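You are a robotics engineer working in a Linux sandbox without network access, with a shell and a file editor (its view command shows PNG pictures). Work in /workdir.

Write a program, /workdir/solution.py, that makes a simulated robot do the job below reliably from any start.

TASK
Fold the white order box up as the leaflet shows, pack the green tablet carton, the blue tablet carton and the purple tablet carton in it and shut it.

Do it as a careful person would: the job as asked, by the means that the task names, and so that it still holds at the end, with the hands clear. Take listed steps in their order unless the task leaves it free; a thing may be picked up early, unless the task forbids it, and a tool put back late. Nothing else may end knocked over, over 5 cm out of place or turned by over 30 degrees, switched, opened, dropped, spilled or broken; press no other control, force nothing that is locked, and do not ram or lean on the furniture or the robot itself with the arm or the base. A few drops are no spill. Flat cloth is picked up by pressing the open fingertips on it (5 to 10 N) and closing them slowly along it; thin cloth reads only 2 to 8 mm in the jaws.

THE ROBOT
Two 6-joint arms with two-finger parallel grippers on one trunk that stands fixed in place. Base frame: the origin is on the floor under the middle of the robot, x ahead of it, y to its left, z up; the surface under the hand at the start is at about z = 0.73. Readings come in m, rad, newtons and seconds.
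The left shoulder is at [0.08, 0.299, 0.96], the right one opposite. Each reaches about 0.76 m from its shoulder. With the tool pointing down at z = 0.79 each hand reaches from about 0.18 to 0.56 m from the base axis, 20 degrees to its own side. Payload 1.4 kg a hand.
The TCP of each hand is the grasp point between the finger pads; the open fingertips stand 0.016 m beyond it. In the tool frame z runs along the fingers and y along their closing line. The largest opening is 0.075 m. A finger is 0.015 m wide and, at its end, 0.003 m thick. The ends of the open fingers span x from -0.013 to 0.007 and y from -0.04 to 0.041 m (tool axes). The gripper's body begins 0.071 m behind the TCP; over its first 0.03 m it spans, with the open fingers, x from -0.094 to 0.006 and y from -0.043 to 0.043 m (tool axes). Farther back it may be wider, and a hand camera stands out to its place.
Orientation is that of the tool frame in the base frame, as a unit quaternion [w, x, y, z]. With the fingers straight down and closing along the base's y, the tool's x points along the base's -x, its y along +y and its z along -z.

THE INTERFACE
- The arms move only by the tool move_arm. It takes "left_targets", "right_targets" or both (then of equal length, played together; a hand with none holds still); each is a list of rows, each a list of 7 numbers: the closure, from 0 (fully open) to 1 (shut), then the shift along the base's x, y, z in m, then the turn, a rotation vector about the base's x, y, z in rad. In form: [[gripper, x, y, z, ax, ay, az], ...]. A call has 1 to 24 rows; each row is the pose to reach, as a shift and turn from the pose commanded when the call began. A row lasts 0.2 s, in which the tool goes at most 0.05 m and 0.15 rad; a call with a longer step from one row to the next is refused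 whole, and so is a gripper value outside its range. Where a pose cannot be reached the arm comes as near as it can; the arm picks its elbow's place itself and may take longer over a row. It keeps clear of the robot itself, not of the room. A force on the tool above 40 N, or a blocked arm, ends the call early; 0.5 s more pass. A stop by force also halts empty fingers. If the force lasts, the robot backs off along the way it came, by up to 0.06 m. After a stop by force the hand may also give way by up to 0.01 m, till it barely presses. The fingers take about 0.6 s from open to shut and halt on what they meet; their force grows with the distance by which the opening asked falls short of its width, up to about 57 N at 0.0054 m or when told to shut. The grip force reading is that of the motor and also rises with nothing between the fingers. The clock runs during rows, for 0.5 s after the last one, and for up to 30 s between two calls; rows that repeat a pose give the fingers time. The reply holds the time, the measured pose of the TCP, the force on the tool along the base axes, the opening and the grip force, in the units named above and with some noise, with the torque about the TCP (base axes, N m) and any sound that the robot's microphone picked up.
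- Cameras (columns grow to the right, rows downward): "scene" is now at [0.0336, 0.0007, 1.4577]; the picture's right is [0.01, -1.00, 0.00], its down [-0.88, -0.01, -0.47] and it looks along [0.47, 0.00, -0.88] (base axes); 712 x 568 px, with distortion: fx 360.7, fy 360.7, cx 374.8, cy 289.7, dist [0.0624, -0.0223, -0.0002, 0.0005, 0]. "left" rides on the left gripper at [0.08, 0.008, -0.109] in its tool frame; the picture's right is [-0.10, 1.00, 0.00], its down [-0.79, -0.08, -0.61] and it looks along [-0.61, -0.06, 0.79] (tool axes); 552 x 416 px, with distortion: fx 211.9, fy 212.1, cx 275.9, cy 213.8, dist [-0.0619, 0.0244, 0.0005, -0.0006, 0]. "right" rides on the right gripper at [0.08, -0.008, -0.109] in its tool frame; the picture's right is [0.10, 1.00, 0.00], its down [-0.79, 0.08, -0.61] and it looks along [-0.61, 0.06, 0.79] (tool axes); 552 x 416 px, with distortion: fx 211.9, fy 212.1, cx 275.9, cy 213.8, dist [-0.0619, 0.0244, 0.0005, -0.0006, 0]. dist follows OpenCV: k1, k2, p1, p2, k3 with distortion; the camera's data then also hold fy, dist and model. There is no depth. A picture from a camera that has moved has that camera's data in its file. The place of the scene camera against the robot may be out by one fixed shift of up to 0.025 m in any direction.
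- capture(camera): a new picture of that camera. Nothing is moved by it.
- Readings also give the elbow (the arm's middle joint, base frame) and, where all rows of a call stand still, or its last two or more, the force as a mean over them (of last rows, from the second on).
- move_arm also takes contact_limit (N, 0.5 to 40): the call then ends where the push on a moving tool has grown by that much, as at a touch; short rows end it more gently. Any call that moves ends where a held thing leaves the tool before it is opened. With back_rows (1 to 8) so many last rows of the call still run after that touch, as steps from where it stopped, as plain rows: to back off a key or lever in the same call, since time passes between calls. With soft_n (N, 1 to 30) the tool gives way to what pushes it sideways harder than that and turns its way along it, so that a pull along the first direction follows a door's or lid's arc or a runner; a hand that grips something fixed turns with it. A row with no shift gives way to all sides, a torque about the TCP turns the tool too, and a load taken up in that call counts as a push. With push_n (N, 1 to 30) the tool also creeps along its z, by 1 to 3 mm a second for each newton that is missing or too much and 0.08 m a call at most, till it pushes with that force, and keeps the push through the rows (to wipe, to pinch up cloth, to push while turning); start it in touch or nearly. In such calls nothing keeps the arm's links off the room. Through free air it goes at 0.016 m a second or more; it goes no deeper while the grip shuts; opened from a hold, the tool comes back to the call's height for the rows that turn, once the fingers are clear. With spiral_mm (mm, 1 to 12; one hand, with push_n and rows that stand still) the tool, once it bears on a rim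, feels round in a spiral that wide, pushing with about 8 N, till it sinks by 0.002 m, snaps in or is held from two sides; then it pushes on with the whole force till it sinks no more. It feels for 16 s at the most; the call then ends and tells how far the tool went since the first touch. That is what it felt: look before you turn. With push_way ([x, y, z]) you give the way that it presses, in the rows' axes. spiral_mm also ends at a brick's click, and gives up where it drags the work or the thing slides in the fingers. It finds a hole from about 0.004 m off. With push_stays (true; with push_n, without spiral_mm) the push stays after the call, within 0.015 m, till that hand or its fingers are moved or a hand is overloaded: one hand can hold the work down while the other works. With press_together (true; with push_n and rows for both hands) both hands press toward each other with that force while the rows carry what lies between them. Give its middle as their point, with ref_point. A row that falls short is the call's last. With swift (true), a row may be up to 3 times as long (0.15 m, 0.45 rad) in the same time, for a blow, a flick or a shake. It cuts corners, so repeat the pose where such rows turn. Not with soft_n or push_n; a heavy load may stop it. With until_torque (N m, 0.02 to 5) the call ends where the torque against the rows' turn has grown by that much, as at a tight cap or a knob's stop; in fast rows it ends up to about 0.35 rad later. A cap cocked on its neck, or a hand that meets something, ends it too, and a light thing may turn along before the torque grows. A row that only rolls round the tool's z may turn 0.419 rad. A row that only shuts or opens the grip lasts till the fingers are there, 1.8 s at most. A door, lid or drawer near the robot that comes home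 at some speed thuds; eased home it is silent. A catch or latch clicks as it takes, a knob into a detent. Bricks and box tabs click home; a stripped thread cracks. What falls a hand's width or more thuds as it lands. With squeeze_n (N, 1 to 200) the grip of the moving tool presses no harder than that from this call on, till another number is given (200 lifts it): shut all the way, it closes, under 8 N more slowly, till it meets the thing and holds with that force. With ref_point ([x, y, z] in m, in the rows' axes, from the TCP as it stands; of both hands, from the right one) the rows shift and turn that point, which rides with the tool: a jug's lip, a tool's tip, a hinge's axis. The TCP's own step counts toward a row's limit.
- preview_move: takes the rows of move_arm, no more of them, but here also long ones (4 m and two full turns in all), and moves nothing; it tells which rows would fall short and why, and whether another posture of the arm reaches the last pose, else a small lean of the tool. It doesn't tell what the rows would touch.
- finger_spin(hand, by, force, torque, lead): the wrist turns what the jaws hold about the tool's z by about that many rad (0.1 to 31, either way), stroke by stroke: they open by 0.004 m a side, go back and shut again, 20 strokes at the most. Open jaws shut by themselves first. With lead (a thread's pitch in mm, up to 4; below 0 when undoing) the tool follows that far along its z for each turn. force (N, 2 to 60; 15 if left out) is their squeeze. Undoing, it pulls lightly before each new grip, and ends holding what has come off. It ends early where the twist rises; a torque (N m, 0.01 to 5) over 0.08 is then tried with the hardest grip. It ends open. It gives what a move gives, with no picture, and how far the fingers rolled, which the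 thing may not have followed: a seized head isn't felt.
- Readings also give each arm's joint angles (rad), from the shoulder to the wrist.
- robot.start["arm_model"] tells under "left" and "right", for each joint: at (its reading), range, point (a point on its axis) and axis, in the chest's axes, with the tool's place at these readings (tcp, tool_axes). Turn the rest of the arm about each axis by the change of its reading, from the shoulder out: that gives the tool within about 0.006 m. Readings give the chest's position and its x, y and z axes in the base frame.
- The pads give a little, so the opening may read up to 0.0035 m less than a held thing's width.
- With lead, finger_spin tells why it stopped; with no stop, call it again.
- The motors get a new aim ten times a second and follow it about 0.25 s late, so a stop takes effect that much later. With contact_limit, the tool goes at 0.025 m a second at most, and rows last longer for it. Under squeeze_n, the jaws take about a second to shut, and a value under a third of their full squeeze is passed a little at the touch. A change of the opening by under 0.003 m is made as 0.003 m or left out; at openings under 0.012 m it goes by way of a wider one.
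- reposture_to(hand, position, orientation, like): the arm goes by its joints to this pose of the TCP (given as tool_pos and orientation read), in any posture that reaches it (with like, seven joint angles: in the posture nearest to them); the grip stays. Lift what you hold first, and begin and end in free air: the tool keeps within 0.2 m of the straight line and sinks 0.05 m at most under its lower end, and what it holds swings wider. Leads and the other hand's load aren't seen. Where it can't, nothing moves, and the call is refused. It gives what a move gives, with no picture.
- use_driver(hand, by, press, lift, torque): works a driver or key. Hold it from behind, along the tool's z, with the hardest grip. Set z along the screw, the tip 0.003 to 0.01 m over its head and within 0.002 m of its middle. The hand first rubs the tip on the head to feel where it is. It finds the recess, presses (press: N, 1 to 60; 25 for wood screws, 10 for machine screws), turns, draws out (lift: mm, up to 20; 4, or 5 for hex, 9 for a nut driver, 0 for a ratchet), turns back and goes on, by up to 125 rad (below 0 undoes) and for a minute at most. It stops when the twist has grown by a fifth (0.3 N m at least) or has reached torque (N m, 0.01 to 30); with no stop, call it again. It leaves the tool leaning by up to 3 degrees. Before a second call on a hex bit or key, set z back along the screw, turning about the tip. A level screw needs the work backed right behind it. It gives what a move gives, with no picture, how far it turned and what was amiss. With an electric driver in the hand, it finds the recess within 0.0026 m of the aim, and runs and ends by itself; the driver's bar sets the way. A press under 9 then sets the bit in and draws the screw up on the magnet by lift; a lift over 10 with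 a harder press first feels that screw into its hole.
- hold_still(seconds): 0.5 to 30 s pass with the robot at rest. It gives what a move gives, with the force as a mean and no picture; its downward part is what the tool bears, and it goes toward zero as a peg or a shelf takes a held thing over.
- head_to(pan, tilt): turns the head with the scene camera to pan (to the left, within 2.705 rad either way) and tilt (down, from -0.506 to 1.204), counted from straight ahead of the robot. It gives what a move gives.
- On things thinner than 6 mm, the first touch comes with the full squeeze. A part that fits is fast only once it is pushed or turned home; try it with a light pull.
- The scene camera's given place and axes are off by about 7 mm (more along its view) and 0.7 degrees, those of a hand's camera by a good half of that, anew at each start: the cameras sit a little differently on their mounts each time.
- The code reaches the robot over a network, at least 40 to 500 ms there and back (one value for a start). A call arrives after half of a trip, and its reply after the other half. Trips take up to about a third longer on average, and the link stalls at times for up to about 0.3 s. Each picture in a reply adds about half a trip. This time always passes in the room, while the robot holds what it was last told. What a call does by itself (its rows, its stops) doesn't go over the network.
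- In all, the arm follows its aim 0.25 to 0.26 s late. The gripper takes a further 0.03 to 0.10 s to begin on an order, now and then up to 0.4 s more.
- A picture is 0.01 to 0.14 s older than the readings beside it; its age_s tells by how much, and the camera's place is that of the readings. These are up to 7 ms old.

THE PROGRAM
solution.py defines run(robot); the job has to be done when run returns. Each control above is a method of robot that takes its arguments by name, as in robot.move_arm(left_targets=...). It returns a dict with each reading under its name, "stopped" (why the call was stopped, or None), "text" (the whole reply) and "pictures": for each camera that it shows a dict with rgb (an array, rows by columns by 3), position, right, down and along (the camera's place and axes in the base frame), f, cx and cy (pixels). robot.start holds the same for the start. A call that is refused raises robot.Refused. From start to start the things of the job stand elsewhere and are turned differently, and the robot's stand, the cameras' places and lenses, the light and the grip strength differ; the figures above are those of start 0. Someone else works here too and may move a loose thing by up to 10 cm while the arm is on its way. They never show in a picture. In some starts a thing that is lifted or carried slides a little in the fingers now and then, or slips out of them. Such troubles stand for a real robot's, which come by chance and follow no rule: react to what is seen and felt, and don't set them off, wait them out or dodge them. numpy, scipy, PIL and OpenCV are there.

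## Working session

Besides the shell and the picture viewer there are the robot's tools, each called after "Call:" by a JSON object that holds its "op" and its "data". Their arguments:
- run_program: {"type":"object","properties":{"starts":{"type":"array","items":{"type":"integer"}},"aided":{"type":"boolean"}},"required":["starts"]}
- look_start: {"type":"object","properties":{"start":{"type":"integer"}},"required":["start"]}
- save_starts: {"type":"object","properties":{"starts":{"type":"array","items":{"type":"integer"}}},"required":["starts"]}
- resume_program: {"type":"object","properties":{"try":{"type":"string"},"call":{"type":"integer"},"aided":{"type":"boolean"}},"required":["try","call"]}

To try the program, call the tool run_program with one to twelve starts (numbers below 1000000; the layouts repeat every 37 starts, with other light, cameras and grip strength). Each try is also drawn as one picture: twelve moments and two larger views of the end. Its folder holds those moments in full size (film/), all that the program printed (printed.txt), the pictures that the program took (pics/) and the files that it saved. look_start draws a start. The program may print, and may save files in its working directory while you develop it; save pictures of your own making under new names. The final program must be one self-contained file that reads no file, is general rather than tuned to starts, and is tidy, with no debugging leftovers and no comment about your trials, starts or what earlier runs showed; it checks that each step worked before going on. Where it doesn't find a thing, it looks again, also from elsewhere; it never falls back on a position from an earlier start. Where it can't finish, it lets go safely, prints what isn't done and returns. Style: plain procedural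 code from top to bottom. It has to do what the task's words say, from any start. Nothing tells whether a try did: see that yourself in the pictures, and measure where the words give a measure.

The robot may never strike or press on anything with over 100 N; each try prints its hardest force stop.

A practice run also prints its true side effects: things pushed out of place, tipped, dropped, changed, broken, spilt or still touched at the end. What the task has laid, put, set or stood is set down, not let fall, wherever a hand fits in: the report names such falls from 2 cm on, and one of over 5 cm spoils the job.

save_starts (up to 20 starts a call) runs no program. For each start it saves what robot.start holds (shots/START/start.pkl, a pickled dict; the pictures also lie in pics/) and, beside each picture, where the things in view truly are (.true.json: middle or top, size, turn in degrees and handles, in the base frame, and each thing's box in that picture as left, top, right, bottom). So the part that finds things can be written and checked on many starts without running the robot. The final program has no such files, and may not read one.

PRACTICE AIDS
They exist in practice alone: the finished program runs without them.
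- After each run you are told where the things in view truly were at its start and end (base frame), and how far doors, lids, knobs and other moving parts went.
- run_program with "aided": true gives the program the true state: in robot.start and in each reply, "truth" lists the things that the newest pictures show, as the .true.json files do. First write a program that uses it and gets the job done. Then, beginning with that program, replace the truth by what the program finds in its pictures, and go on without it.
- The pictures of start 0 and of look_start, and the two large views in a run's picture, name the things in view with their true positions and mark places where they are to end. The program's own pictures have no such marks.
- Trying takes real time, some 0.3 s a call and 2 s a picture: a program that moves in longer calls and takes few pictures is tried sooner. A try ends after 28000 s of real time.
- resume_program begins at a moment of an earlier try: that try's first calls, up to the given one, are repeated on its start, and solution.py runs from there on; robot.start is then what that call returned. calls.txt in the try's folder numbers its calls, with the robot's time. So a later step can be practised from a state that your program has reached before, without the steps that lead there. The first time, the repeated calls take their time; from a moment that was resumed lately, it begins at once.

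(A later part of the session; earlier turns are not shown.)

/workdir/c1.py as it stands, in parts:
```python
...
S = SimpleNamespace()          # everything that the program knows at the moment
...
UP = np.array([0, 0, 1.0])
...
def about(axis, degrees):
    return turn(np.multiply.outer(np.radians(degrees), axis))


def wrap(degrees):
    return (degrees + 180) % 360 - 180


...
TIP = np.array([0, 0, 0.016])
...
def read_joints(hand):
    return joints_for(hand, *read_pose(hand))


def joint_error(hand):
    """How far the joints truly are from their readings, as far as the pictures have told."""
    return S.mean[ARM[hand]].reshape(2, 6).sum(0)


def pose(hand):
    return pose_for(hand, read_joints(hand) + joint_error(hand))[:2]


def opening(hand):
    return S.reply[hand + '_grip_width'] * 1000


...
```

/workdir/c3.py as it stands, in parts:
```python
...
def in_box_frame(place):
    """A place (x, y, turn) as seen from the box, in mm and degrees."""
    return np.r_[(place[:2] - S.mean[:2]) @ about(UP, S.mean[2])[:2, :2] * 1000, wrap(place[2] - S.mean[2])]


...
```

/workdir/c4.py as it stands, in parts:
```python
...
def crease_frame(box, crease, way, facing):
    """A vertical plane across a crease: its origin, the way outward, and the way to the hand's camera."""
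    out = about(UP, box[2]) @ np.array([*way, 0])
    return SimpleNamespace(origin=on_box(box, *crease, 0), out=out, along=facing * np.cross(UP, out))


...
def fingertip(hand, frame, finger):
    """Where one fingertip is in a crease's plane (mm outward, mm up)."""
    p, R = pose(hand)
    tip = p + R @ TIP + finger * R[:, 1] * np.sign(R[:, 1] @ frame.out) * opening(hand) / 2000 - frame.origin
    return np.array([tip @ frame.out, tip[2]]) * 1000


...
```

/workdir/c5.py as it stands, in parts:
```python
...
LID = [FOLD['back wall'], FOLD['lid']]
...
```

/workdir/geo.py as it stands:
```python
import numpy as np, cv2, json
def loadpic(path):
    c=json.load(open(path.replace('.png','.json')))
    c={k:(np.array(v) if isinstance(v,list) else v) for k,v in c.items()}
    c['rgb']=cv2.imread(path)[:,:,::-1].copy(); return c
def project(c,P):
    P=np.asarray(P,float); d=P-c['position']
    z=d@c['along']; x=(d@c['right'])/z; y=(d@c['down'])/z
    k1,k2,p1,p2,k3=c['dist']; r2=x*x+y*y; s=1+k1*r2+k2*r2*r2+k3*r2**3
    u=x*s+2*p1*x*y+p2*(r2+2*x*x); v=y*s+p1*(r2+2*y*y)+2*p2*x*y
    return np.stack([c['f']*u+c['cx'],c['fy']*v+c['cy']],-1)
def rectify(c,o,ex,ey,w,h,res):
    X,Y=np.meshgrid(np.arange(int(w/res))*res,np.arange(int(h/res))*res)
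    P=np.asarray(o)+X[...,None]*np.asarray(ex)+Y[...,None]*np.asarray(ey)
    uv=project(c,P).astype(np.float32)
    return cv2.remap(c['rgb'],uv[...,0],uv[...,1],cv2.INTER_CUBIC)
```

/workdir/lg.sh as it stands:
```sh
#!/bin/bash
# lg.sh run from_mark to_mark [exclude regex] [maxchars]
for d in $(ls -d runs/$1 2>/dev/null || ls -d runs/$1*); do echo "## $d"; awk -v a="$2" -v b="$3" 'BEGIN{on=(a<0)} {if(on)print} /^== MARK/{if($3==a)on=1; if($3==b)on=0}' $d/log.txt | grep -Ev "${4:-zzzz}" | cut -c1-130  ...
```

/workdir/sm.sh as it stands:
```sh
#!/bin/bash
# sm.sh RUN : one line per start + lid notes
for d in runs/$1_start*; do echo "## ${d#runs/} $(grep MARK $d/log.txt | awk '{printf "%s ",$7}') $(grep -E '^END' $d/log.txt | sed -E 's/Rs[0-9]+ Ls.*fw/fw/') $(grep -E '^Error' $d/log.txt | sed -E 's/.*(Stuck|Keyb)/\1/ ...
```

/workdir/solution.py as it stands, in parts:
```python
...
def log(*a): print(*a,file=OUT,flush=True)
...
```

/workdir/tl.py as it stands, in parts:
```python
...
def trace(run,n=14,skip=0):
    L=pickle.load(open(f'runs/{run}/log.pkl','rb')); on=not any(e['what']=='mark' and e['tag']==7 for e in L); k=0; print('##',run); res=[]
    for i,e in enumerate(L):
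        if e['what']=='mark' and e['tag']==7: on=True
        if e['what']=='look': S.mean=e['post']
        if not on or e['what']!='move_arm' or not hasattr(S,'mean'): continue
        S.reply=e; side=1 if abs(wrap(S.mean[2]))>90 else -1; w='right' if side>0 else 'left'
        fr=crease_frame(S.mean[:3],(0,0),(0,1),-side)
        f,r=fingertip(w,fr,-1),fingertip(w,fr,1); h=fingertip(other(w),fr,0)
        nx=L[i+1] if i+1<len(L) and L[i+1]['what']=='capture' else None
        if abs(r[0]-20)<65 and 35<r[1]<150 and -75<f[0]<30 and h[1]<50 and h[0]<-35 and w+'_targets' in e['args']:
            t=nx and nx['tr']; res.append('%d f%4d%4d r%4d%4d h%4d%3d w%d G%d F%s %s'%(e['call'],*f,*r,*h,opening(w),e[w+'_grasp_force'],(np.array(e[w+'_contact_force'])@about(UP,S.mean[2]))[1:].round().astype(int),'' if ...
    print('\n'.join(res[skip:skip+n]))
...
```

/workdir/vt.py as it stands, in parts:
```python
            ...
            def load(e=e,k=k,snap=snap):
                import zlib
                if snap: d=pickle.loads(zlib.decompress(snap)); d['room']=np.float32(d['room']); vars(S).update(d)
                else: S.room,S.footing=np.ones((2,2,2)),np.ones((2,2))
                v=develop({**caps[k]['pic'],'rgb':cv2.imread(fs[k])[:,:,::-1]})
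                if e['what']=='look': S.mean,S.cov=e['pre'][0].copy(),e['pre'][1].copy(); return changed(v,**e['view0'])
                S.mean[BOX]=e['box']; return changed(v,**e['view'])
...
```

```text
truly, at the start (base frame, m): white order box middle [0.482, -0.013, 0.731], turned -72.0 degrees; green tablet carton middle [0.512, 0.233, 0.738], turned 117.0 degrees; white order box inside top [0.484, -0.012, 0.733], turned -72.0 degrees; blue tablet carton middle [0.651, 0.279, 0.738], turned 102.0 degrees; purple tablet carton middle [0.538, -0.234, 0.738], turned -69.0 degrees; grooved post middle [0.493, -0.43, 0.794], turned -90.0 degrees; grooved post middle [0.493, -0.486, 0.794], turned -90.0 degrees; grooved post middle [0.493, -0.374, 0.794], turned -90.0 degrees; peg board middle [0.493, -0.43, 0.744], turned -90.0 degrees; battery middle [0.603, -0.423, 0.755], turned -90.0 degrees; battery middle [0.603, -0.485, 0.755], turned -90.0 degrees; white order box right front ear middle [0.441, -0.139, 0.731], turned to -0.0 degrees (shut 90.0, open 0.0)
truly, at the end (base frame, m): white order box middle [0.322, -0.088, 0.731], turned -15.0 degrees; green tablet carton middle [0.324, -0.09, 0.741], turned 76.0 degrees; white order box inside top [0.323, -0.086, 0.733], turned -15.0 degrees; blue tablet carton middle [0.372, -0.113, 0.741], turned 72.0 degrees; purple tablet carton middle [0.268, -0.075, 0.741], turned -105.0 degrees; grooved post middle [0.493, -0.486, 0.794], turned -90.0 degrees; grooved post middle [0.493, -0.43, 0.794], turned -90.0 degrees; grooved post middle [0.493, -0.374, 0.794], turned -90.0 degrees
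truly, parts that move: white order box right front ear turns from 90 (shut) to 0 (open) degrees: -0 at the start, -25.4 to 172 on the way, 89.5 at the end; white order box left back ear turns from 90 (shut) to 0 (open) degrees: 0 at the start, -16 to 170.4 on the way, 87.5 at the end; white order box left side turns from 90 (shut) to 0 (open) degrees: 0 at the start, 0 to 142.3 on the way, 89.1 at the end; white order box left lid wing turns from 90 (shut) to 0 (open) degrees: 0 at the start, 0 to 170.3 on the way, 90.7 at the end; white order box left front ear turns from 90 (shut) to 0 (open) degrees: -0 at the start, -16 to 172 on the way, 89.5 at the end; white order box back wall turns from 90 (shut) to 0 (open) degrees: -0 at the start, -0.4 to 91.7 on the way, 41.8 at the end; white order box lid turns from 90 (shut) to 0 (open) degrees: -0 at the start, -1.3 to 41.1 on the way, 15.3 at the end; white order box front wall turns from 90 (shut) to 0 (open) degrees: -0 at the start, -0.2 to 90.7 on the way, 89.3 at the end

start 33: the program ran to its end; ended at 1288 s after 727 calls; force stops 1, the hardest at 40 N; side effects: none; picture: runs/069_start33/film.png
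truly, at the start (base frame, m): white order box middle [0.409, 0.129, 0.731], turned -149.0 degrees; green tablet carton middle [0.282, 0.284, 0.738], turned -149.0 degrees; white order box inside top [0.41, 0.127, 0.733], turned -149.0 degrees; blue tablet carton middle [0.479, 0.305, 0.738], turned -9.0 degrees; purple tablet carton middle [0.432, -0.164, 0.738], turned -58.0 degrees; white order box right back ear middle [0.358, 0.008, 0.731], turned to 0.0 degrees (shut 90.0, open 0.0); white order box right side middle [0.318, 0.073, 0.731], turned to 0.0 degrees (shut 90.0, open 0.0); white order box right lid wing middle [0.405, -0.051, 0.731], turned to 0.0 degrees (shut 90.0, open 0.0); white order box right front ear middle [0.277, 0.14, 0.731], turned to -0.0 degrees (shut 90.0, open 0.0); white order box inner wall middle [0.345, 0.235, 0.731], turned to 0.0 degrees (shut 90.0, open 0.0); white order box wall top middle [0.357, 0.215, 0.731], turned to -0.0 degrees (shut 90.0, open 0.0); white order box back wall middle [0.449, 0.062, 0.731], turned to -0.0 degrees (shut 90.0, open 0.0); white order box front wall middle [0.369, 0.195, 0.731], turned to -0.0 degrees (shut 90.0, open 0.0); white order box lid middle [0.487, 0.001, 0.731], turned to -0.0 degrees (shut 90.0, open 0.0); white order box left front ear middle [0.46, 0.251, 0.731], turned to -0.0 degrees (shut 90.0, open 0.0); white order box lid flap middle [0.522, -0.057, 0.731], turned to 0.0 degrees (shut 90.0, open 0.0)
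truly, at the end (base frame, m): white order box middle [0.361, 0.085, 0.731], turned 1.0 degrees; green tablet carton middle [0.372, 0.092, 0.741], turned 91.0 degrees; white order box inside top [0.361, 0.086, 0.733], turned 1.0 degrees; blue tablet carton middle [0.313, 0.087, 0.741], turned 91.0 degrees; purple tablet carton middle [0.413, 0.083, 0.741], turned 91.0 degrees; grooved post middle [0.393, -0.486, 0.794], turned -90.0 degrees; grooved post middle [0.393, -0.43, 0.794], turned -90.0 degrees; grooved post middle [0.393, -0.374, 0.794], turned -90.0 degrees; peg board middle [0.393, -0.43, 0.744], turned -90.0 degrees; battery middle [0.503, -0.485, 0.755], turned -90.0 degrees; battery middle [0.503, -0.423, 0.755], turned -90.0 degrees
truly, parts that move: white order box right back ear turns from 90 (shut) to 0 (open) degrees: 0 at the start, -27.9 to 172 on the way, 94.7 at the end; white order box right side turns from 90 (shut) to 0 (open) degrees: 0 at the start, -0.2 to 146.1 on the way, 89.8 at the end; white order box right lid wing turns from 90 (shut) to 0 (open) degrees: 0 at the start, 0 to 171.8 on the way, 96.4 at the end; white order box right front ear turns from 90 (shut) to 0 (open) degrees: -0 at the start, -27.9 to 172 on the way, 89.5 at the end; white order box inner wall turns from 90 (shut) to 0 (open) degrees: 0 at the start, -2.7 to 109.5 on the way, 97 at the end; white order box wall top turns from 90 (shut) to 0 (open) degrees: -0 at the start, -0 to 98.4 on the way, 81.9 at the end; white order box back wall turns from 90 (shut) to 0 (open) degrees: -0 at the start, -0.4 to 90.6 on the way, 87.2 at the end; white order box front wall turns from 90 (shut) to 0 (open) degrees: -0 at the start, -0.3 to 90.7 on the way, 89.3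 at the end

start 34: the program ran to its end; ended at 1802 s after 1029 calls; force stops 0; side effects: order box front is still touched; order box inner is still touched; picture: runs/069_start34/film.png
truly, at the start (base frame, m): white order box middle [0.423, -0.096, 0.731], turned -119.0 degrees; green tablet carton middle [0.587, 0.169, 0.738], turned -47.0 degrees; white order box inside top [0.425, -0.097, 0.733], turned -119.0 degrees; blue tablet carton middle [0.454, 0.157, 0.738], turned -174.0 degrees; purple tablet carton middle [0.428, -0.33, 0.738], turned -70.0 degrees; white order box right side middle [0.371, -0.19, 0.731], turned to 0.0 degrees (shut 90.0, open 0.0); white order box right back ear middle [0.439, -0.227, 0.731], turned to 0.0 degrees (shut 90.0, open 0.0); white order box right front ear middle [0.302, -0.152, 0.731], turned to -0.0 degrees (shut 90.0, open 0.0); white order box right lid wing middle [0.509, -0.254, 0.731], turned to 0.0 degrees (shut 90.0, open 0.0); white order box back wall middle [0.491, -0.134, 0.731], turned to -0.0 degrees (shut 90.0, open 0.0); white order box lid middle [0.554, -0.168, 0.731], turned to -0.0 degrees (shut 90.0, open 0.0); white order box front wall middle [0.355, -0.059, 0.731], turned to -0.0 degrees (shut 90.0, open 0.0); white order box wall top middle [0.334, -0.048, 0.731], turned to -0.0 degrees (shut 90.0, open 0.0); white order box inner wall middle [0.314, -0.036, 0.731], turned to 0.0 degrees (shut 90.0, open 0.0); grooved post middle [0.443, -0.474, 0.794], turned -90.0 degrees; white order box lid flap middle [0.613, -0.201, 0.731], turned to 0.0 degrees (shut 90.0, open 0.0)
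truly, at the end (base frame, m): white order box middle [0.361, 0.05, 0.733], turned 0.0 degrees; green tablet carton middle [0.356, 0.068, 0.743], turned -92.0 degrees; white order box inside top [0.361, 0.051, 0.734], turned 0.0 degrees; blue tablet carton middle [0.407, 0.062, 0.742], turned 90.0 degrees; purple tablet carton middle [0.307, 0.062, 0.744], turned 91.0 degrees; white order box wall top middle [0.362, -0.004, 0.774], turned to 91.0 degrees (shut 90.0, open 0.0); white order box front wall middle [0.361, -0.007, 0.754], turned to 89.4 degrees (shut 90.0, open 0.0); white order box inner wall middle [0.361, -0.001, 0.754], turned to 89.7 degrees (shut 90.0, open 0.0); white order box left front ear middle [0.3, -0.004, 0.755], turned to 89.5 degrees (shut 90.0, open 0.0); white order box right side middle [0.448, 0.05, 0.753], turned to 89.6 degrees (shut 90.0, open 0.0); white order box left side middle [0.274, 0.049, 0.755], turned to 89.3 degrees (shut 90.0, open 0.0); white order box right back ear middle [0.424, 0.103, 0.752], turned to 89.9 degrees (shut 90.0, open 0.0); white order box left back ear middle [0.297, 0.103, 0.754], turned to 88.4 degrees (shut 90.0, open 0.0); white order box back wall middle [0.36, 0.121, 0.747], turned to 43.1 degrees (shut 90.0, open 0.0); white order box lid middle [0.361, 0.133, 0.812], turned to 51.3 degrees (shut 90.0, open 0.0); white order box lid flap middle [0.362, 0.113, 0.865], turned to 78.2 degrees (shut 90.0, open 0.0)
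truly, parts that move: white order box right side turns from 90 (shut) to 0 (open) degrees: 0 at the start, 0 to 139.4 on the way, 89.6 at the end; white order box right back ear turns from 90 (shut) to 0 (open) degrees: 0 at the start, -11.1 to 172 on the way, 89.9 at the end; white order box right front ear turns from 90 (shut) to 0 (open) degrees: -0 at the start, -11.2 to 172 on the way, 89.5 at the end; white order box right lid wing turns from 90 (shut) to 0 (open) degrees: 0 at the start, 0 to 172 on the way, 97 at the end; white order box back wall turns from 90 (shut) to 0 (open) degrees: -0 at the start, -0.5 to 90.7 on the way, 43.1 at the end; white order box lid turns from 90 (shut) to 0 (open) degrees: -0 at the start, -1.4 to 88.3 on the way, 51.3 at the end; white order box front wall turns from 90 (shut) to 0 (open) degrees: -0 at the start, -0.3 to 90.8 on the way, 89.4 at the end; white order box wall top turns from 90 (shut) to 0 (open) degrees: -0 at the start, -0 to 98.3 on the way, 91 at the end

start 35: the program ran to its end; ended at 1574 s after 940 calls; force stops 0; side effects: none; picture: runs/069_start35/film.png
truly, at the start (base frame, m): white order box middle [0.411, -0.022, 0.731], turned -125.0 degrees; green tablet carton middle [0.511, 0.238, 0.738], turned -92.0 degrees; white order box inside top [0.412, -0.023, 0.733], turned -125.0 degrees; blue tablet carton middle [0.604, 0.255, 0.738], turned 15.0 degrees; purple tablet carton middle [0.362, -0.245, 0.738], turned 145.0 degrees; white order box right front ear middle [0.285, -0.065, 0.731], turned to -0.0 degrees (shut 90.0, open 0.0); white order box right side middle [0.35, -0.11, 0.731], turned to 0.0 degrees (shut 90.0, open 0.0); white order box front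 wall middle [0.347, 0.022, 0.731], turned to -0.0 degrees (shut 90.0, open 0.0); white order box wall top middle [0.328, 0.035, 0.731], turned to -0.0 degrees (shut 90.0, open 0.0); white order box right back ear middle [0.413, -0.153, 0.731], turned to 0.0 degrees (shut 90.0, open 0.0); white order box inner wall middle [0.308, 0.049, 0.731], turned to 0.0 degrees (shut 90.0, open 0.0); white order box back wall middle [0.475, -0.066, 0.731], turned to -0.0 degrees (shut 90.0, open 0.0); white order box right lid wing middle [0.481, -0.188, 0.731], turned to 0.0 degrees (shut 90.0, open 0.0); white order box left front ear middle [0.407, 0.111, 0.731], turned to -0.0 degrees (shut 90.0, open 0.0); white order box left side middle [0.472, 0.066, 0.731], turned to 0.0 degrees (shut 90.0, open 0.0); white order box lid middle [0.534, -0.107, 0.731], turned to -0.0 degrees (shut 90.0, open 0.0)
truly, at the end (base frame, m): white order box middle [0.36, -0.039, 0.731], turned -1.0 degrees; green tablet carton middle [0.362, -0.038, 0.741], turned -91.0 degrees; white order box inside top [0.36, -0.037, 0.733], turned -1.0 degrees; blue tablet carton middle [0.312, -0.045, 0.741], turned -92.0 degrees; purple tablet carton middle [0.408, -0.047, 0.741], turned 88.0 degrees; grooved post middle [0.443, -0.486, 0.794], turned -90.0 degrees; grooved post middle [0.443, -0.43, 0.794], turned -90.0 degrees; grooved post middle [0.443, -0.374, 0.794], turned -90.0 degrees; peg board middle [0.443, -0.43, 0.744], turned -90.0 degrees
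truly, parts that move: white order box right front ear turns from 90 (shut) to 0 (open) degrees: -0 at the start, -27.9 to 160 on the way, 89.5 at the end; white order box right side turns from 90 (shut) to 0 (open) degrees: 0 at the start, 0 to 146.4 on the way, 89.6 at the end; white order box front wall turns from 90 (shut) to 0 (open) degrees: -0 at the start, -0.3 to 90.7 on the way, 89.3 at the end; white order box wall top turns from 90 (shut) to 0 (open) degrees: -0 at the start, -0.3 to 100.8 on the way, 92.8 at the end; white order box right back ear turns from 90 (shut) to 0 (open) degrees: 0 at the start, -27.9 to 172 on the way, 89 at the end; white order box inner wall turns from 90 (shut) to 0 (open) degrees: 0 at the start, -2.2 to 110 on the way, 86.2 at the end; white order box back wall turns from 90 (shut) to 0 (open) degrees: -0 at the start, -0.3 to 91.7 on the way, 10.9 at the end; white order box right lid wing turns from 90 (shut) to 0 (open) degrees: 0 at the start, 0 to 164.6 on the way, 90.1 at the end

start 36: the program ran to its end; ended at 1802 s after 817 calls; force stops 0; side effects: none; picture: runs/069_start36/film.png
truly, at the start (base frame, m): white order box middle [0.498, 0.104, 0.731], turned -63.0 degrees; green tablet carton middle [0.382, 0.317, 0.738], turned -136.0 degrees; white order box inside top [0.499, 0.105, 0.733], turned -63.0 degrees; blue tablet carton middle [0.531, 0.329, 0.738], turned 123.0 degrees; purple tablet carton middle [0.499, -0.14, 0.738], turned 154.0 degrees; white order box inner wall middle [0.387, 0.047, 0.731], turned to 0.0 degrees (shut 90.0, open 0.0); white order box wall top middle [0.408, 0.058, 0.731], turned to -0.0 degrees (shut 90.0, open 0.0); white order box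 front wall middle [0.429, 0.069, 0.731], turned to -0.0 degrees (shut 90.0, open 0.0); white order box right front ear middle [0.477, -0.027, 0.731], turned to -0.0 degrees (shut 90.0, open 0.0); white order box left front ear middle [0.379, 0.163, 0.731], turned to -0.0 degrees (shut 90.0, open 0.0); white order box left side middle [0.449, 0.2, 0.731], turned to 0.0 degrees (shut 90.0, open 0.0); white order box left back ear middle [0.517, 0.235, 0.731], turned to 0.0 degrees (shut 90.0, open 0.0); white order box right side middle [0.547, 0.009, 0.731], turned to 0.0 degrees (shut 90.0, open 0.0); white order box left lid wing middle [0.588, 0.26, 0.731], turned to 0.0 degrees (shut 90.0, open 0.0); white order box back wall middle [0.566, 0.14, 0.731], turned to -0.0 degrees (shut 90.0, open 0.0); grooved post middle [0.493, -0.324, 0.794], turned -90.0 degrees
truly, at the end (base frame, m): white order box middle [0.396, 0.066, 0.731], turned -8.0 degrees; green tablet carton middle [0.4, 0.08, 0.741], turned -99.0 degrees; white order box inside top [0.396, 0.068, 0.733], turned -8.0 degrees; blue tablet carton middle [0.44, 0.066, 0.741], turned -100.0 degrees; purple tablet carton middle [0.351, 0.085, 0.741], turned -99.0 degrees; grooved post middle [0.493, -0.436, 0.794], turned -90.0 degrees; grooved post middle [0.493, -0.38, 0.794], turned -90.0 degrees; grooved post middle [0.493, -0.324, 0.794], turned -90.0 degrees
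truly, parts that move: white order box inner wall turns from 90 (shut) to 0 (open) degrees: 0 at the start, -3.1 to 110.8 on the way, 90.9 at the end; white order box wall top turns from 90 (shut) to 0 (open) degrees: -0 at the start, -0 to 97.8 on the way, 88.1 at the end; white order box front wall turns from 90 (shut) to 0 (open) degrees: -0 at the start, -0.3 to 90.7 on the way, 89.3 at the end; white order box right front ear turns from 90 (shut) to 0 (open) degrees: -0 at the start, -17.2 to 172 on the way, 89.5 at the end; white order box left front ear turns from 90 (shut) to 0 (open) degrees: -0 at the start, -22 to 157.4 on the way, 89.5 at the end; white order box left side turns from 90 (shut) to 0 (open) degrees: 0 at the start, 0 to 143.7 on the way, 89.8 at the end; white order box left back ear turns from 90 (shut) to 0 (open) degrees: 0 at the start, -21.9 to 172 on the way, 89.3 at the end; white order box right side turns from 90 (shut) to 0 (open) degrees: 0 at the start, 0 to 142 on the way, 89.8 at the end

start 1: the program ran to its end; ended at 1223 s after 709 calls; force stops 0; side effects: none; picture: runs/069_start1/film.png
truly, at the start (base frame, m): white order box middle [0.291, 0.069, 0.731], turned -67.0 degrees; green tablet carton middle [0.32, 0.284, 0.738], turned 88.0 degrees; white order box inside top [0.292, 0.069, 0.733], turned -67.0 degrees; blue tablet carton middle [0.512, 0.281, 0.738], turned -146.0 degrees; purple tablet carton middle [0.287, -0.189, 0.738], turned 126.0 degrees; white order box right front ear middle [0.259, -0.06, 0.731], turned to -0.0 degrees (shut 90.0, open 0.0); white order box front wall middle [0.219, 0.039, 0.731], turned to -0.0 degrees (shut 90.0, open 0.0); white order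 box right side middle [0.332, -0.03, 0.731], turned to 0.0 degrees (shut 90.0, open 0.0); white order box wall top middle [0.197, 0.03, 0.731], turned to -0.0 degrees (shut 90.0, open 0.0); white order box inner wall middle [0.176, 0.021, 0.731], turned to -0.0 degrees (shut 90.0, open 0.0); white order box left lid wing middle [0.394, 0.216, 0.731], turned to 0.0 degrees (shut 90.0, open 0.0); white order box left back ear middle [0.32, 0.197, 0.731], turned to 0.0 degrees (shut 90.0, open 0.0); white order box right back ear middle [0.402, -0.001, 0.731], turned to 0.0 degrees (shut 90.0, open 0.0); white order box back wall middle [0.362, 0.098, 0.731], turned to -0.0 degrees (shut 90.0, open 0.0); white order box left side middle [0.25, 0.168, 0.731], turned to 0.0 degrees (shut 90.0, open 0.0); white order box left front ear middle [0.177, 0.137, 0.731], turned to -0.0 degrees (shut 90.0, open 0.0)
truly, at the end (base frame, m): white order box middle [0.374, 0.061, 0.731], turned -5.0 degrees; green tablet carton middle [0.374, 0.07, 0.741], turned -96.0 degrees; white order box inside top [0.374, 0.063, 0.733], turned -5.0 degrees; blue tablet carton middle [0.324, 0.068, 0.741], turned 87.0 degrees; purple tablet carton middle [0.422, 0.066, 0.741], turned 85.0 degrees; grooved post middle [0.343, -0.486, 0.794], turned -90.0 degrees; grooved post middle [0.343, -0.43, 0.794], turned -90.0 degrees; grooved post middle [0.343, -0.374, 0.794], turned -90.0 degrees; peg board middle [0.343, -0.43, 0.744], turned -90.0 degrees; battery middle [0.453, -0.485, 0.755], turned -90.0 degrees; battery middle [0.453, -0.423, 0.755], turned -90.0 degrees
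truly, parts that move: white order box right front ear turns from 90 (shut) to 0 (open) degrees: -0 at the start, -25.3 to 172 on the way, 89.5 at the end; white order box front wall turns from 90 (shut) to 0 (open) degrees: -0 at the start, -0.2 to 90.7 on the way, 89.3 at the end; white order box right side turns from 90 (shut) to 0 (open) degrees: 0 at the start, 0 to 145 on the way, 89.8 at the end; white order box wall top turns from 90 (shut) to 0 (open) degrees: -0 at the start, -0 to 103.6 on the way, 82.5 at the end; white order box inner wall turns from 90 (shut) to 0 (open) degrees: -0 at the start, -2.1 to 110 on the way, 96.4 at the end; white order box left lid wing turns from 90 (shut) to 0 (open) degrees: 0 at the start, 0 to 167.4 on the way, 89.6 at the end; white order box left back ear turns from 90 (shut) to 0 (open) degrees: 0 at the start, -27.2 to 172 on the way, 89.3 at the end; white order box right back ear turns from 90 (shut) to 0 (open) degrees: 0 at the start, -25.3 to 167.8 on the way, 94.3 at the end
```

```bash
cd /workdir; ./sm.sh 069 9
```

```text
## 069_start1 50 163 349 527 618 726 912 1112 1222  END 1222.5 fw89 wt82 iw96 bw87 lid94 Rw89 Lw90 fl85 
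Rw92 Lw96 fl53|over 91/30/57 [3 -6 0]|stop 1 42|ready 91/53/62 [4 -6 0]|bent 83/71/109 [4 -4 0]|steered [-38 50] 85/79/111 [4 -4 0.]|down 42|pressed 91/93/87 [4 -3 0]|bands 0|
## 069_start27 48 122 321 513 617 732 918 1125  END 1800.5 fw89 wt93 iw86 bw51 lid43 Rw92 Lw88 fl76 KeyboardInterrupt('time')
Rw95 Lw96 fl59|over 91/28/63 [-1 -6 0]|stop 0 42|ready 91/51/69 [-1 -5 0]|bent 80/65/130 [-1 -5 0]|steered [-17 52] 80/65/136 [-1 -5 0.]|down 54|ready 90/60/78 [-1 -5 0]|bent 65/51/78 [-1 -5 0]|steered [6 47] 70/53/76 [-1 -5 0.]|
## 069_start28 48 48 277 441 559 668 931 1121  END 1669.3 fw89 wt89 iw90 bw51 lid50 Rw98 Lw90 fl-4 Stuck('lid')
Rw100 Lw97 fl57|over 91/30/65 [-0 -3 0]|stop 2 42|ready 91/52/58 [-0 -3 0]|bent 83/70/113 [-0 -3 0]|steered [-38 55] 84/76/114 [-0 -3 0.]|ready 91/62/78 [-0 -3 0]|bent 59/65/109 [-0 -3 0]|steered [6 56] 58/66/102 [-0 -3 0.]|ready 91/28/68 [-0 -3 0]|
## 069_start29 47 139 320 490 614 706 933 1136  END 1679.5 fw89 wt83 iw96 bw51 lid51 Rw94 Lw91 fl-4 Stuck('lid')
Rw96 Lw98 fl58|!! 759 lift_lid ["left hand out of reach, approached as far |bands 295|over 91/25/68 [14 6 0]|stop 2 38|ready 91/48/74 [14 6 0]|bent 66/59/124 [14 6 0]|steered [8 48] 72/50/76 [14 6 0.]|down 53|ready 91/21/73 [14 4 2]|
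## 069_start30 54 235 431 711 842 957 1200 1378  END 1801.0 fw89 wt87 iw92 bw51 lid56 Rw90 Lw87 fl75 KeyboardInterrupt('time')
Rw96 Lw88 fl63|over 91/28/66 [-2 -0 0]|stop 2 38|ready 91/51/63 [-2 -0 0]|bent 81/66/122 [-2 -0 0]|steered [-18 53] 81/66/137 [-2 -0 0.]|down 55|ready 91/59/77 [-2 -0 0]|bent 65/51/83 [-2 -0 0]|steered [7 48] 73/49/78 [-2 -0 0.]|
## 069_start31 46 225 406 585 659 765 938 1046 1196  END 1196.4 fw89 wt84 iw95 bw86 lid88 Rw88 Lw96 fl90 
Rw90 Lw98 fl58|over 91/31/58 [9 1 0]|stop 1 41|ready 91/54/58 [9 1 0]|bent 83/70/111 [9 1 0]|steered [-39 55] 85/77/111 [9 1 0.]|ready 91/64/91 [9 1 0]|bent 83/72/128 [9 3 0]|steered [-27 55] 84/72/127 [9 4 0.]|ready 91/64/85 [9 4 0]|
## 069_start32 46 124 309 476 624 739 975 1188  END 1690.2 fw89 wt90 iw89 bw42 lid15 Rw93 Lw91 fl67 Stuck('lid')
Rw99 Lw97 fl55|over 91/13/120 [5 -5 0]|stop 2 37|ready 91/30/96 [4 -12 0]|bent 85/21/84 [4 -12 0]|steered [-10 51] 88/29/80 [4 -12 0.]|down 62|ready 91/18/78 [4 -12 1]|bent 80/26/94 [4 -12 0]|steered [-8 51] 82/32/88 [4 -12 0.]|
## 069_start33 48 187 359 513 625 744 920 1144 1287  END 1287.0 fw89 wt82 iw97 bw87 lid96 Rw96 Lw91 fl84 
Rw99 Lw97 fl52|over 91/31/53 [5 1 0]|stop 1 41|ready 91/54/56 [5 1 0]|bent 83/70/107 [5 2 0]|steered [-38 52] 85/78/108 [5 2 0.]|down 42|pressed 91/93/87 [5 1 0]|bands 0|
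## 069_start34 48 161 374 558 776 880 1190 1418  END 1802.0 fw89 wt91 iw90 bw43 lid51 Rw97 Lw90 fl78 KeyboardInterrupt('time')
Rw98 Lw98 fl63|over 91/28/72 [9 -1 0]|stop 1 40|ready 91/52/71 [9 -1 0]|bent 69/60/125 [9 -1 0]|steered [6 46] 72/51/77 [ 9 -1 0.]|down 53|ready 91/21/68 [9 -14 0]|bent 60/49/88 [8 -28 0]|steered [-11 48] 58/57/80 [8 -28 0.]|
## 069_start35 46 57 229 408 526 624 799 985  END 1573.8 fw89 wt93 iw86 bw11 lid49 Rw90 Lw90 fl77 Stuck('lid')
Rw93 Lw98 fl55|over 91/28/63 [-0 -1 0]|stop 0 42|ready 91/52/67 [-0 -1 0]|bent 81/66/127 [-0 -1 0]|steered [-17 51] 81/66/141 [-0 -1 0.]|down 58|ready 91/55/104 [-0 -1 0]|bent 66/50/78 [-0 -1 0]|steered [6 48] 70/52/77 [-0 -1 0.]|
## 069_start36 59 154 404 665 826 955 1261 1440  END 1801.4 fw89 wt88 iw91 bw87 lid90 Rw87 Lw90 fl88 KeyboardInterrupt('time')
Rw98 Lw93 fl61|over 91/29/65 [-11 -3 0]|stop 2 40|ready 91/54/63 [-11 -3 0]|bent 82/68/124 [-11 -3 0]|steered [-6 50] 76/63/135 [-11 -2 0.]|down 49|ready 91/25/88 [-11 -4 1]|bent 65/49/84 [-11 -8 0]|steered [3 49] 72/49/77 [-11 -8 0.]|
## 069_start5 49 147 341 532 634 748 939 1088 1223  END 1223.4 fw89 wt86 iw93 bw87 lid93 Rw96 Lw89 fl86 
Rw98 Lw91 fl61|over 91/29/61 [-9 10 0]|stop 1 40|ready 91/52/61 [-9 10 0]|bent 83/69/116 [-9 10 0]|steered [-34 54] 84/76/119 [-9 10 0.]|down 43|pressed 91/93/86 [-9 9 0]|bands 0|
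```

```bash
cd /workdir && sed -i 's/-75<f\[0\]<30 and h\[1\]<50 and h\[0\]<-35/-75<f[0]<40/' tl.py && python3 tl.py 9 069_start32 069_start34 069_start27 069_start36 069_start1 069_start28 | sed 's/  */ /g'
```

```text
## 069_start32
744 f -1 121 r 32 97 h -17 16 w41 G3 F[2 4] 91/13/120
752 f -23 108 r 13 92 h -54 36 w40 G3 F[2 1] 
753 f -46 93 r 17 79 h -54 36 w65 G1 F[3 4] 91/30/96
755 f -25 69 r 34 67 h -54 36 w60 G0 F[2 2] 
756 f -9 62 r 42 67 h -54 36 w52 G0 F[1 1] 
757 f 0 59 r 44 68 h -54 36 w45 G0 F[2 2] 85/21/84
759 f -5 54 r 38 66 h -54 36 w45 G0 F[1 4] 
760 f -10 50 r 33 63 h -54 36 w45 G0 F[1 7] 88/29/80
762 f -37 76 r 35 61 h -54 36 w74 G0 F[ 4 18] 
## 069_start34
856 f -14 129 r 18 102 h -14 16 w43 G0 F[2 3] 91/28/72
863 f -37 111 r 7 90 h -53 40 w49 G0 F[1 2] 
864 f -55 90 r 7 75 h -52 40 w65 G0 F[1 1] 91/52/71
866 f -45 74 r 14 68 h -52 40 w60 G0 F[0 3] 
867 f -32 66 r 20 67 h -52 40 w52 G1 F[-2 1] 
868 f -6 62 r 38 71 h -52 40 w46 G1 F[2 4] 69/60/125
870 f 8 52 r 52 66 h -52 40 w46 G1 F[3 3] 
871 f 6 46 r 49 61 h -52 40 w46 G1 F[3 5] 72/51/77
873 f -30 63 r 44 52 h -52 40 w75 G2 F[ 5 14] 
## 069_start27
698 f -18 132 r 14 104 h -14 18 w43 G0 F[1 3] 91/28/63
705 f -40 113 r 3 91 h -52 41 w49 G0 F[1 2] 
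706 f -57 92 r 6 75 h -52 41 w65 G0 F[2 2] 91/51/69
708 f -48 76 r 11 69 h -52 41 w60 G0 F[0 2] 
709 f -36 68 r 16 68 h -52 41 w52 G1 F[-1 3] 
710 f -24 62 r 21 67 h -52 41 w45 G1 F[-2 4] 80/65/130
712 f -17 55 r 27 65 h -52 41 w46 G2 F[0 5] 
713 f -17 51 r 27 63 h -52 41 w46 G1 F[0 8] 80/65/136
715 f -50 72 r 22 54 h -52 41 w74 G1 F[ 3 10] 
## 069_start36
665 f -39 82 r 34 84 h-570253 w74 G0 F[-1 0] 
666 f 6 59 r 7 55 h-570253 w74 G0 F[1 1] 
676 f -42 62 r -4 62 h-570253 w75 G0 F[ 0 -1] 
702 f -15 131 r 18 103 h -13 16 w43 G0 F[2 3] 91/29/65
708 f -38 112 r 5 90 h -54 39 w49 G0 F[1 2] 
709 f -57 92 r 5 76 h -54 39 w65 G0 F[3 2] 91/54/63
711 f -47 74 r 13 68 h -53 39 w60 G0 F[1 2] 
712 f -35 67 r 17 67 h -53 39 w52 G2 F[-1 2] 
713 f -28 62 r 17 67 h -53 39 w46 G2 F[-1 4] 82/68/124
## 069_start1
681 f -16 133 r 16 105 h -12 17 w43 G0 F[1 4] 91/30/57
688 f -39 114 r 4 92 h -53 41 w49 G1 F[1 2] 
689 f -56 93 r 6 76 h -53 41 w65 G0 F[2 2] 91/53/62
691 f -47 78 r 11 71 h -53 41 w60 G0 F[0 2] 
692 f -39 71 r 13 70 h -53 41 w52 G1 F[-2 2] 
693 f -35 66 r 11 69 h -53 41 w46 G1 F[-3 3] 83/71/109
695 f -36 55 r 9 61 h -52 41 w46 G2 F[-3 4] 
696 f -37 49 r 7 57 h -52 41 w46 G1 F[-2 5] 85/79/111
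698 f -50 60 r 21 42 h -52 41 w74 G0 F[1 7] 
## 069_start28
731 f -17 131 r 16 103 h -12 17 w43 G0 F[2 1] 91/30/65
739 f -39 115 r 5 92 h -53 41 w50 G0 F[1 1] 
740 f -58 97 r 3 79 h -53 41 w65 G0 F[1 1] 91/52/58
742 f -51 82 r 8 73 h -53 41 w60 G0 F[0 2] 
743 f -38 74 r 13 73 h -53 41 w52 G2 F[-1 3] 
744 f -34 68 r 11 70 h -53 41 w45 G1 F[-3 3] 83/70/113
746 f -36 59 r 8 65 h -53 41 w45 G2 F[-3 4] 
747 f -38 54 r 6 62 h -53 41 w46 G2 F[-3 7] 84/76/114
749 f -55 74 r 7 68 h -53 41 w63 G1 F[0 0] 91/62/78
```

```bash
cd /workdir && cat > tl2.py <<'E'
from vt import *
def trace(run,a,b):
    L=pickle.load(open(f'runs/{run}/log.pkl','rb')); print('##',run)
    for i,e in enumerate(L):
        if e['what']=='look': S.mean=e['post']
        if e['what']=='look' and a<=e['call']<=b: print('  look',e['view0']['camera'],round(e['q'],2),S.mean[:3].round(3),S.mean[LID].round(),np.degrees(joint_error('left')).round(1),np.degrees(joint_error('right')).round(1))
        if e['what']!='move_arm' or not a<=e['call']<=b: continue
        S.reply=e; side=1 if abs(wrap(S.mean[2]))>90 else -1; w='right' if side>0 else 'left'
        fr=crease_frame(S.mean[:3],(0,0),(0,1),-side); h=[k[:-8] for k in e['args'] if 'targets' in k][0]
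        f,r=fingertip(h,fr,-1),fingertip(h,fr,1); p,R=pose(h)
        print('%d %s n%d f%4d%4d r%4d%4d x%d w%d G%d F%s %s q%s'%(e['call'],'W' if h==w else 'H',len(e['args'][h+'_targets']),*f,*r,in_box_frame(np.r_[(p+R@TIP)[:2],0])[0],opening(h),e[h+'_grasp_force'],(np.array(e[h+'_contact_force'])@about(UP,S.mean[2])).round().astype(int),(e['stopped'] or '')[:30],read_joints(h).round(1)))
trace(sys.argv[1],int(sys.argv[2]),int(sys.argv[3]))
E
python3 tl2.py 069_start32 733 753 | sed 's/  */ /g'; ./lg.sh 069_start32 7 9 zzz 700;  ./lg.sh 069_start29 7 9 zzz 1000
```

```text
## 069_start32
733 W n3 f 165 10 r 165 11 x-86 w29 G0 F[ 0 -1 1] q[-0.4 0.4 2.5 0.4 -0. 1. ]
734 W n1 f 161 9 r 161 9 x-78 w5 G0 F[-1 0 1] q[-0.4 0.4 2.5 0.3 -0. 1. ]
736 W n6 f 77 94 r 77 94 x-78 w2 G20 F[-1 4 -2] q[-0.7 0.3 2.1 0.8 -0.1 0.8]
738 W n4 f 116 76 r 116 76 x-76 w2 G19 F[ 0 -3 2] q[-0.5 0.2 2.3 0.7 -0. 0.9]
739 W n7 f 121 127 r 122 124 x-74 w74 G0 F[-1 -1 -2] q[-0.5 0.1 2.2 0.9 -0. 0.9]
 look left 0.7 [ 0.374 0.092 364.225] [32. 0.] [ 0.1 -0.5 0.9 -1.4 2.1 2.5] [-0.2 -0.2 0.6 -0.9 0.3 -2.8]
742 W n21 f 173 137 r 211 78 x5 w70 G0 F[1 0 1] q[0.4 0.7 1.7 1.2 0.9 0.5]
743 W n3 f 120 110 r 158 51 x2 w70 G0 F[ 1 1 -1] q[0.3 0.7 1.9 0.8 0.9 0.3]
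744 W n11 f -1 121 r 32 97 x4 w41 G3 F[-2 2 4] q[-0.2 0.5 1.9 0.6 0.5 -0.4]
746 H n2 f -15 20 r -15 20 x-4 w0 G38 F[ 3 -2 4] q[ 0.6 0.9 1.6 0.2 -0.6 0.7]
747 H n6 f -84 68 r -84 68 x-26 w0 G39 F[0 0 1] q[ 0.4 0.7 2. 0.1 -0.9 0.6]
748 H n2 f -53 58 r -53 58 x-24 w0 G39 F[-1 -1 0] q[ 0.5 0.8 1.9 -0.1 -0.8 0.7]
749 H n1 f -53 59 r -53 59 x-19 w0 G38 F[-2 -1 1] q[ 0.5 0.8 1.9 -0.1 -0.8 0.7]
750 H n1 f -52 61 r -52 61 x-22 w0 G39 F[ 1 0 -1] q[ 0.5 0.8 1.9 -0.1 -0.9 0.7]
751 H n6 f -54 37 r -54 37 x-22 w0 G38 F[-4 -1 18] q[ 0.5 0.8 1.9 -0.1 -0.8 0.7]
752 W n3 f -23 108 r 13 92 x3 w40 G3 F[-1 2 1] q[-0.4 0.5 1.8 0.7 0.3 -0.5]
753 W n3 f -46 93 r 17 79 x3 w65 G1 F[-2 3 4] q[-0.5 0.6 1.7 0.8 0.1 -0.6]
## runs/069_start32
plan lid=0 21 [0.38 0.08 366.35] legs 1|leg left front wall -1 [0.38 0.08 366.35]|L 710 l q55 [-4 -5 0]|grip 8.9|L 720 l q77 [-1 -1 0]|way (right, -1) [0.27]|L 726 r q80 [-2 -2 0]|L 732 l q73 [0 -1 -1]|grip 2.6|L 741 l q70 [-1 0 0] bw32/33 lid0/12 Lw98/91|over bw91 lid13 fl120 [5 -5 0]|stop 2 37|ready bw91 lid30 fl96 [4 -12 0]|bent bw85 lid21 fl84 [4 -12 0]|steered [-10 51] bw88 lid29 fl80 [4 -12 0]|down 62|ready bw91 lid18 fl78 [4 -12 1]|bent bw80 lid26 fl94 [4 -12 0]|steered [-8 51] bw82 lid32 fl88 [4 -12 0]|down 60|ready bw91 lid19 fl71 [5 -23 0]|bent bw75 lid28 fl95 [5 -23 0]|steered [-12 52] bw76 lid34 fl85 [5 -23 0]|down 55|bands 330|L 793 s q68 [1 -5 -1] wt83/91 iw99/88 bw38/50 lid35/
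## runs/069_start29
plan lid=0 20 [0.36 0.04 -1.92] legs 1|leg left front wall -1 [0.36 0.04 -1.92]|L 731 l q54 [-12 -5 -1]|grip 8.7|L 740 l q68 [-7 -8 -1]|way (right, -1) [0.24]|L 746 r q67 [-10 -6 -1]|L 752 l q69 [-7 -4 -2]|grip 2.3|!! 759 lift_lid ["left hand out of reach, approached as far as the arm can: row 1 (row 1: the arm cant take that pose from th|bands 295|L 768 s q32 [-12 162 5] bw0/31 Lw101/91|L 770 s q83 [-13 -10 -1] Lw101/91|plan lid=-2 19 [0.38 0.08 5.26] legs 1|leg right left 1 [0.38 0.08 5.26]|L 774 r q68 [-14 -9 -1] Lw101/91|grip 2.3|L 784 r q68 [-14 -7 -1] Lw99/91|way (right, -1) [0.25]|L 787 r q63 [-14 -7 -1] Lw98/91|over bw91 lid25 fl68 [14 6 0]|stop 2 38|ready bw91 lid48 fl74 [14 6 0]|bent bw66 lid59 fl124 [14 6 0]|steered [8 48] bw72 lid50 fl76 [14 6 0]|down 53|ready bw91 lid21 fl73 [14 4 2]|bent bw67 lid44 fl84 [12 2 0]|steered [4 49] bw74 lid45 fl78 [12 2 0]|down 54|ready bw88 lid21 fl68 [14 -19 0]|bent bw61 lid48 fl87 [15 -18 0]|steered [-8 47] bw63 lid54 fl79 [15 -18 0]|down 3
```

```bash
cd /workdir && python3 tl2.py 069_start29 753 760 | sed 's/  */ /g'; python3 - <<'E'
import pickle,glob
L=pickle.load(open('runs/069_start29/log.pkl','rb'))
for e in L:
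    if e['what']=='move_arm' and e['call']==759: print(e['text'][:600]); print(e['args'])
E
grep -h '!!' runs/069_start*/log.txt | awk '{$2="";print}' | cut -c1-110 | sort | uniq -c | sort -rn | head -20
```

```text
## 069_start29
753 W n3 f 159 12 r 159 12 x-84 w30 G0 F[ 0 -1 1] q[-0.5 0.4 2.4 0.4 0. 1.1]
754 W n1 f 156 11 r 156 10 x-76 w21 G0 F[1 0 1] q[-0.5 0.4 2.4 0.4 0. 1.1]
756 W n6 f 79 92 r 79 92 x-82 w2 G21 F[ 1 4 -4] q[-0.7 0.3 2.1 0.8 -0. 0.8]
758 W n4 f 113 74 r 113 74 x-80 w2 G20 F[ 1 -2 3] q[-0.6 0.2 2.2 0.7 0.1 1. ]
759 W n7 f 113 74 r 113 73 x-80 w30 G0 F[ 0 -1 1] q[-0.6 0.2 2.2 0.7 0.1 1. ]
760 W n4 f 119 122 r 119 123 x-64 w55 G0 F[-1 -1 -1] q[-0.6 0.1 2.1 0.9 0. 1. ]
t: 1212.6
left_tool_pos: [0.2887, 0.1779, 0.8199]
left_orientation: [0.007, 0.702, 0.711, -0.029]
left_contact_force: [-0.1, -0.5, 1.4]
left_ft_torque: [0.01, -0.02, 0.04]
left_grip_width: 0.0304
left_grasp_force: 0.0
left_joint angles: [0.592, 0.239, 0.0, 2.229, 0.67, 1.511, -0.965]
left_elbow: [0.1288, 0.254, 1.2161]
left hand out of reach, approached as far as the arm can: row 1 (row 1: the arm can't take that pose from this posture; short by 0.0 m and 0.052 rad)
right_tool_pos: [0.3531, 0.0512, 0.7698]
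right_orientation: [0.02, 0.031, 0.93, 0.365]
right_contact_force: [-0.7, -1.3, 14.5]
ri
{'left_targets': [[0.6, 0.0, 0.0, 0.0, 0.0, 0.0, 0.0], [0.6, 0.0, 0.0, 0.0, 0.0, 0.0, 0.0], [0.6, 0.0, 0.0, 0.0, 0.0, 0.0, 0.0], [0.6, -0.0042502419397763, 0.002842347339895579, 0.02060457785618508, 0.01653668300538998, 0.024727767316741076, 7.993104093862946e-17], [0.6, -0.00456531226998208, 0.00305305047812382, 0.037469765615706474, 0.016536683005390084, 0.024727767316741436, 7.84535975839897e-17], [0.6, -0.004888888722755669, 0.0032694420819021075, 0.05431043413310055, 0.016536683005389966, 0.02472776731674107, 8.197777439322214e-17], [0.0, -0.004888888722755669, 0.0032694420819021075, 0.05431043413310055, 0.016536683005389966, 0.02472776731674107, 8.197777439322214e-17]], 'squeeze_n': 200}
     12 !!  seat_tabs ['heard: click, click']
      1 !!  steer_flap stopped in row 2 (left hand): the force on the tool passed its limit at 40 N (the readings []
      1 !!  release stopped in row 1 (right hand): the force on the tool passed its limit at 40 N (the reading []
      1 !!  pinch_flap stopped in row 3 (right hand): the force on the tool passed its limit at 40 N (the reading []
      1 !!  lift_lid ["left hand out of reach, approached as far as the arm can: row 1 (row 1: the arm can't take that
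      1 !!  fold_ear stopped in row 2 (right hand): the force on the tool passed its limit at 40 N (the reading []
```

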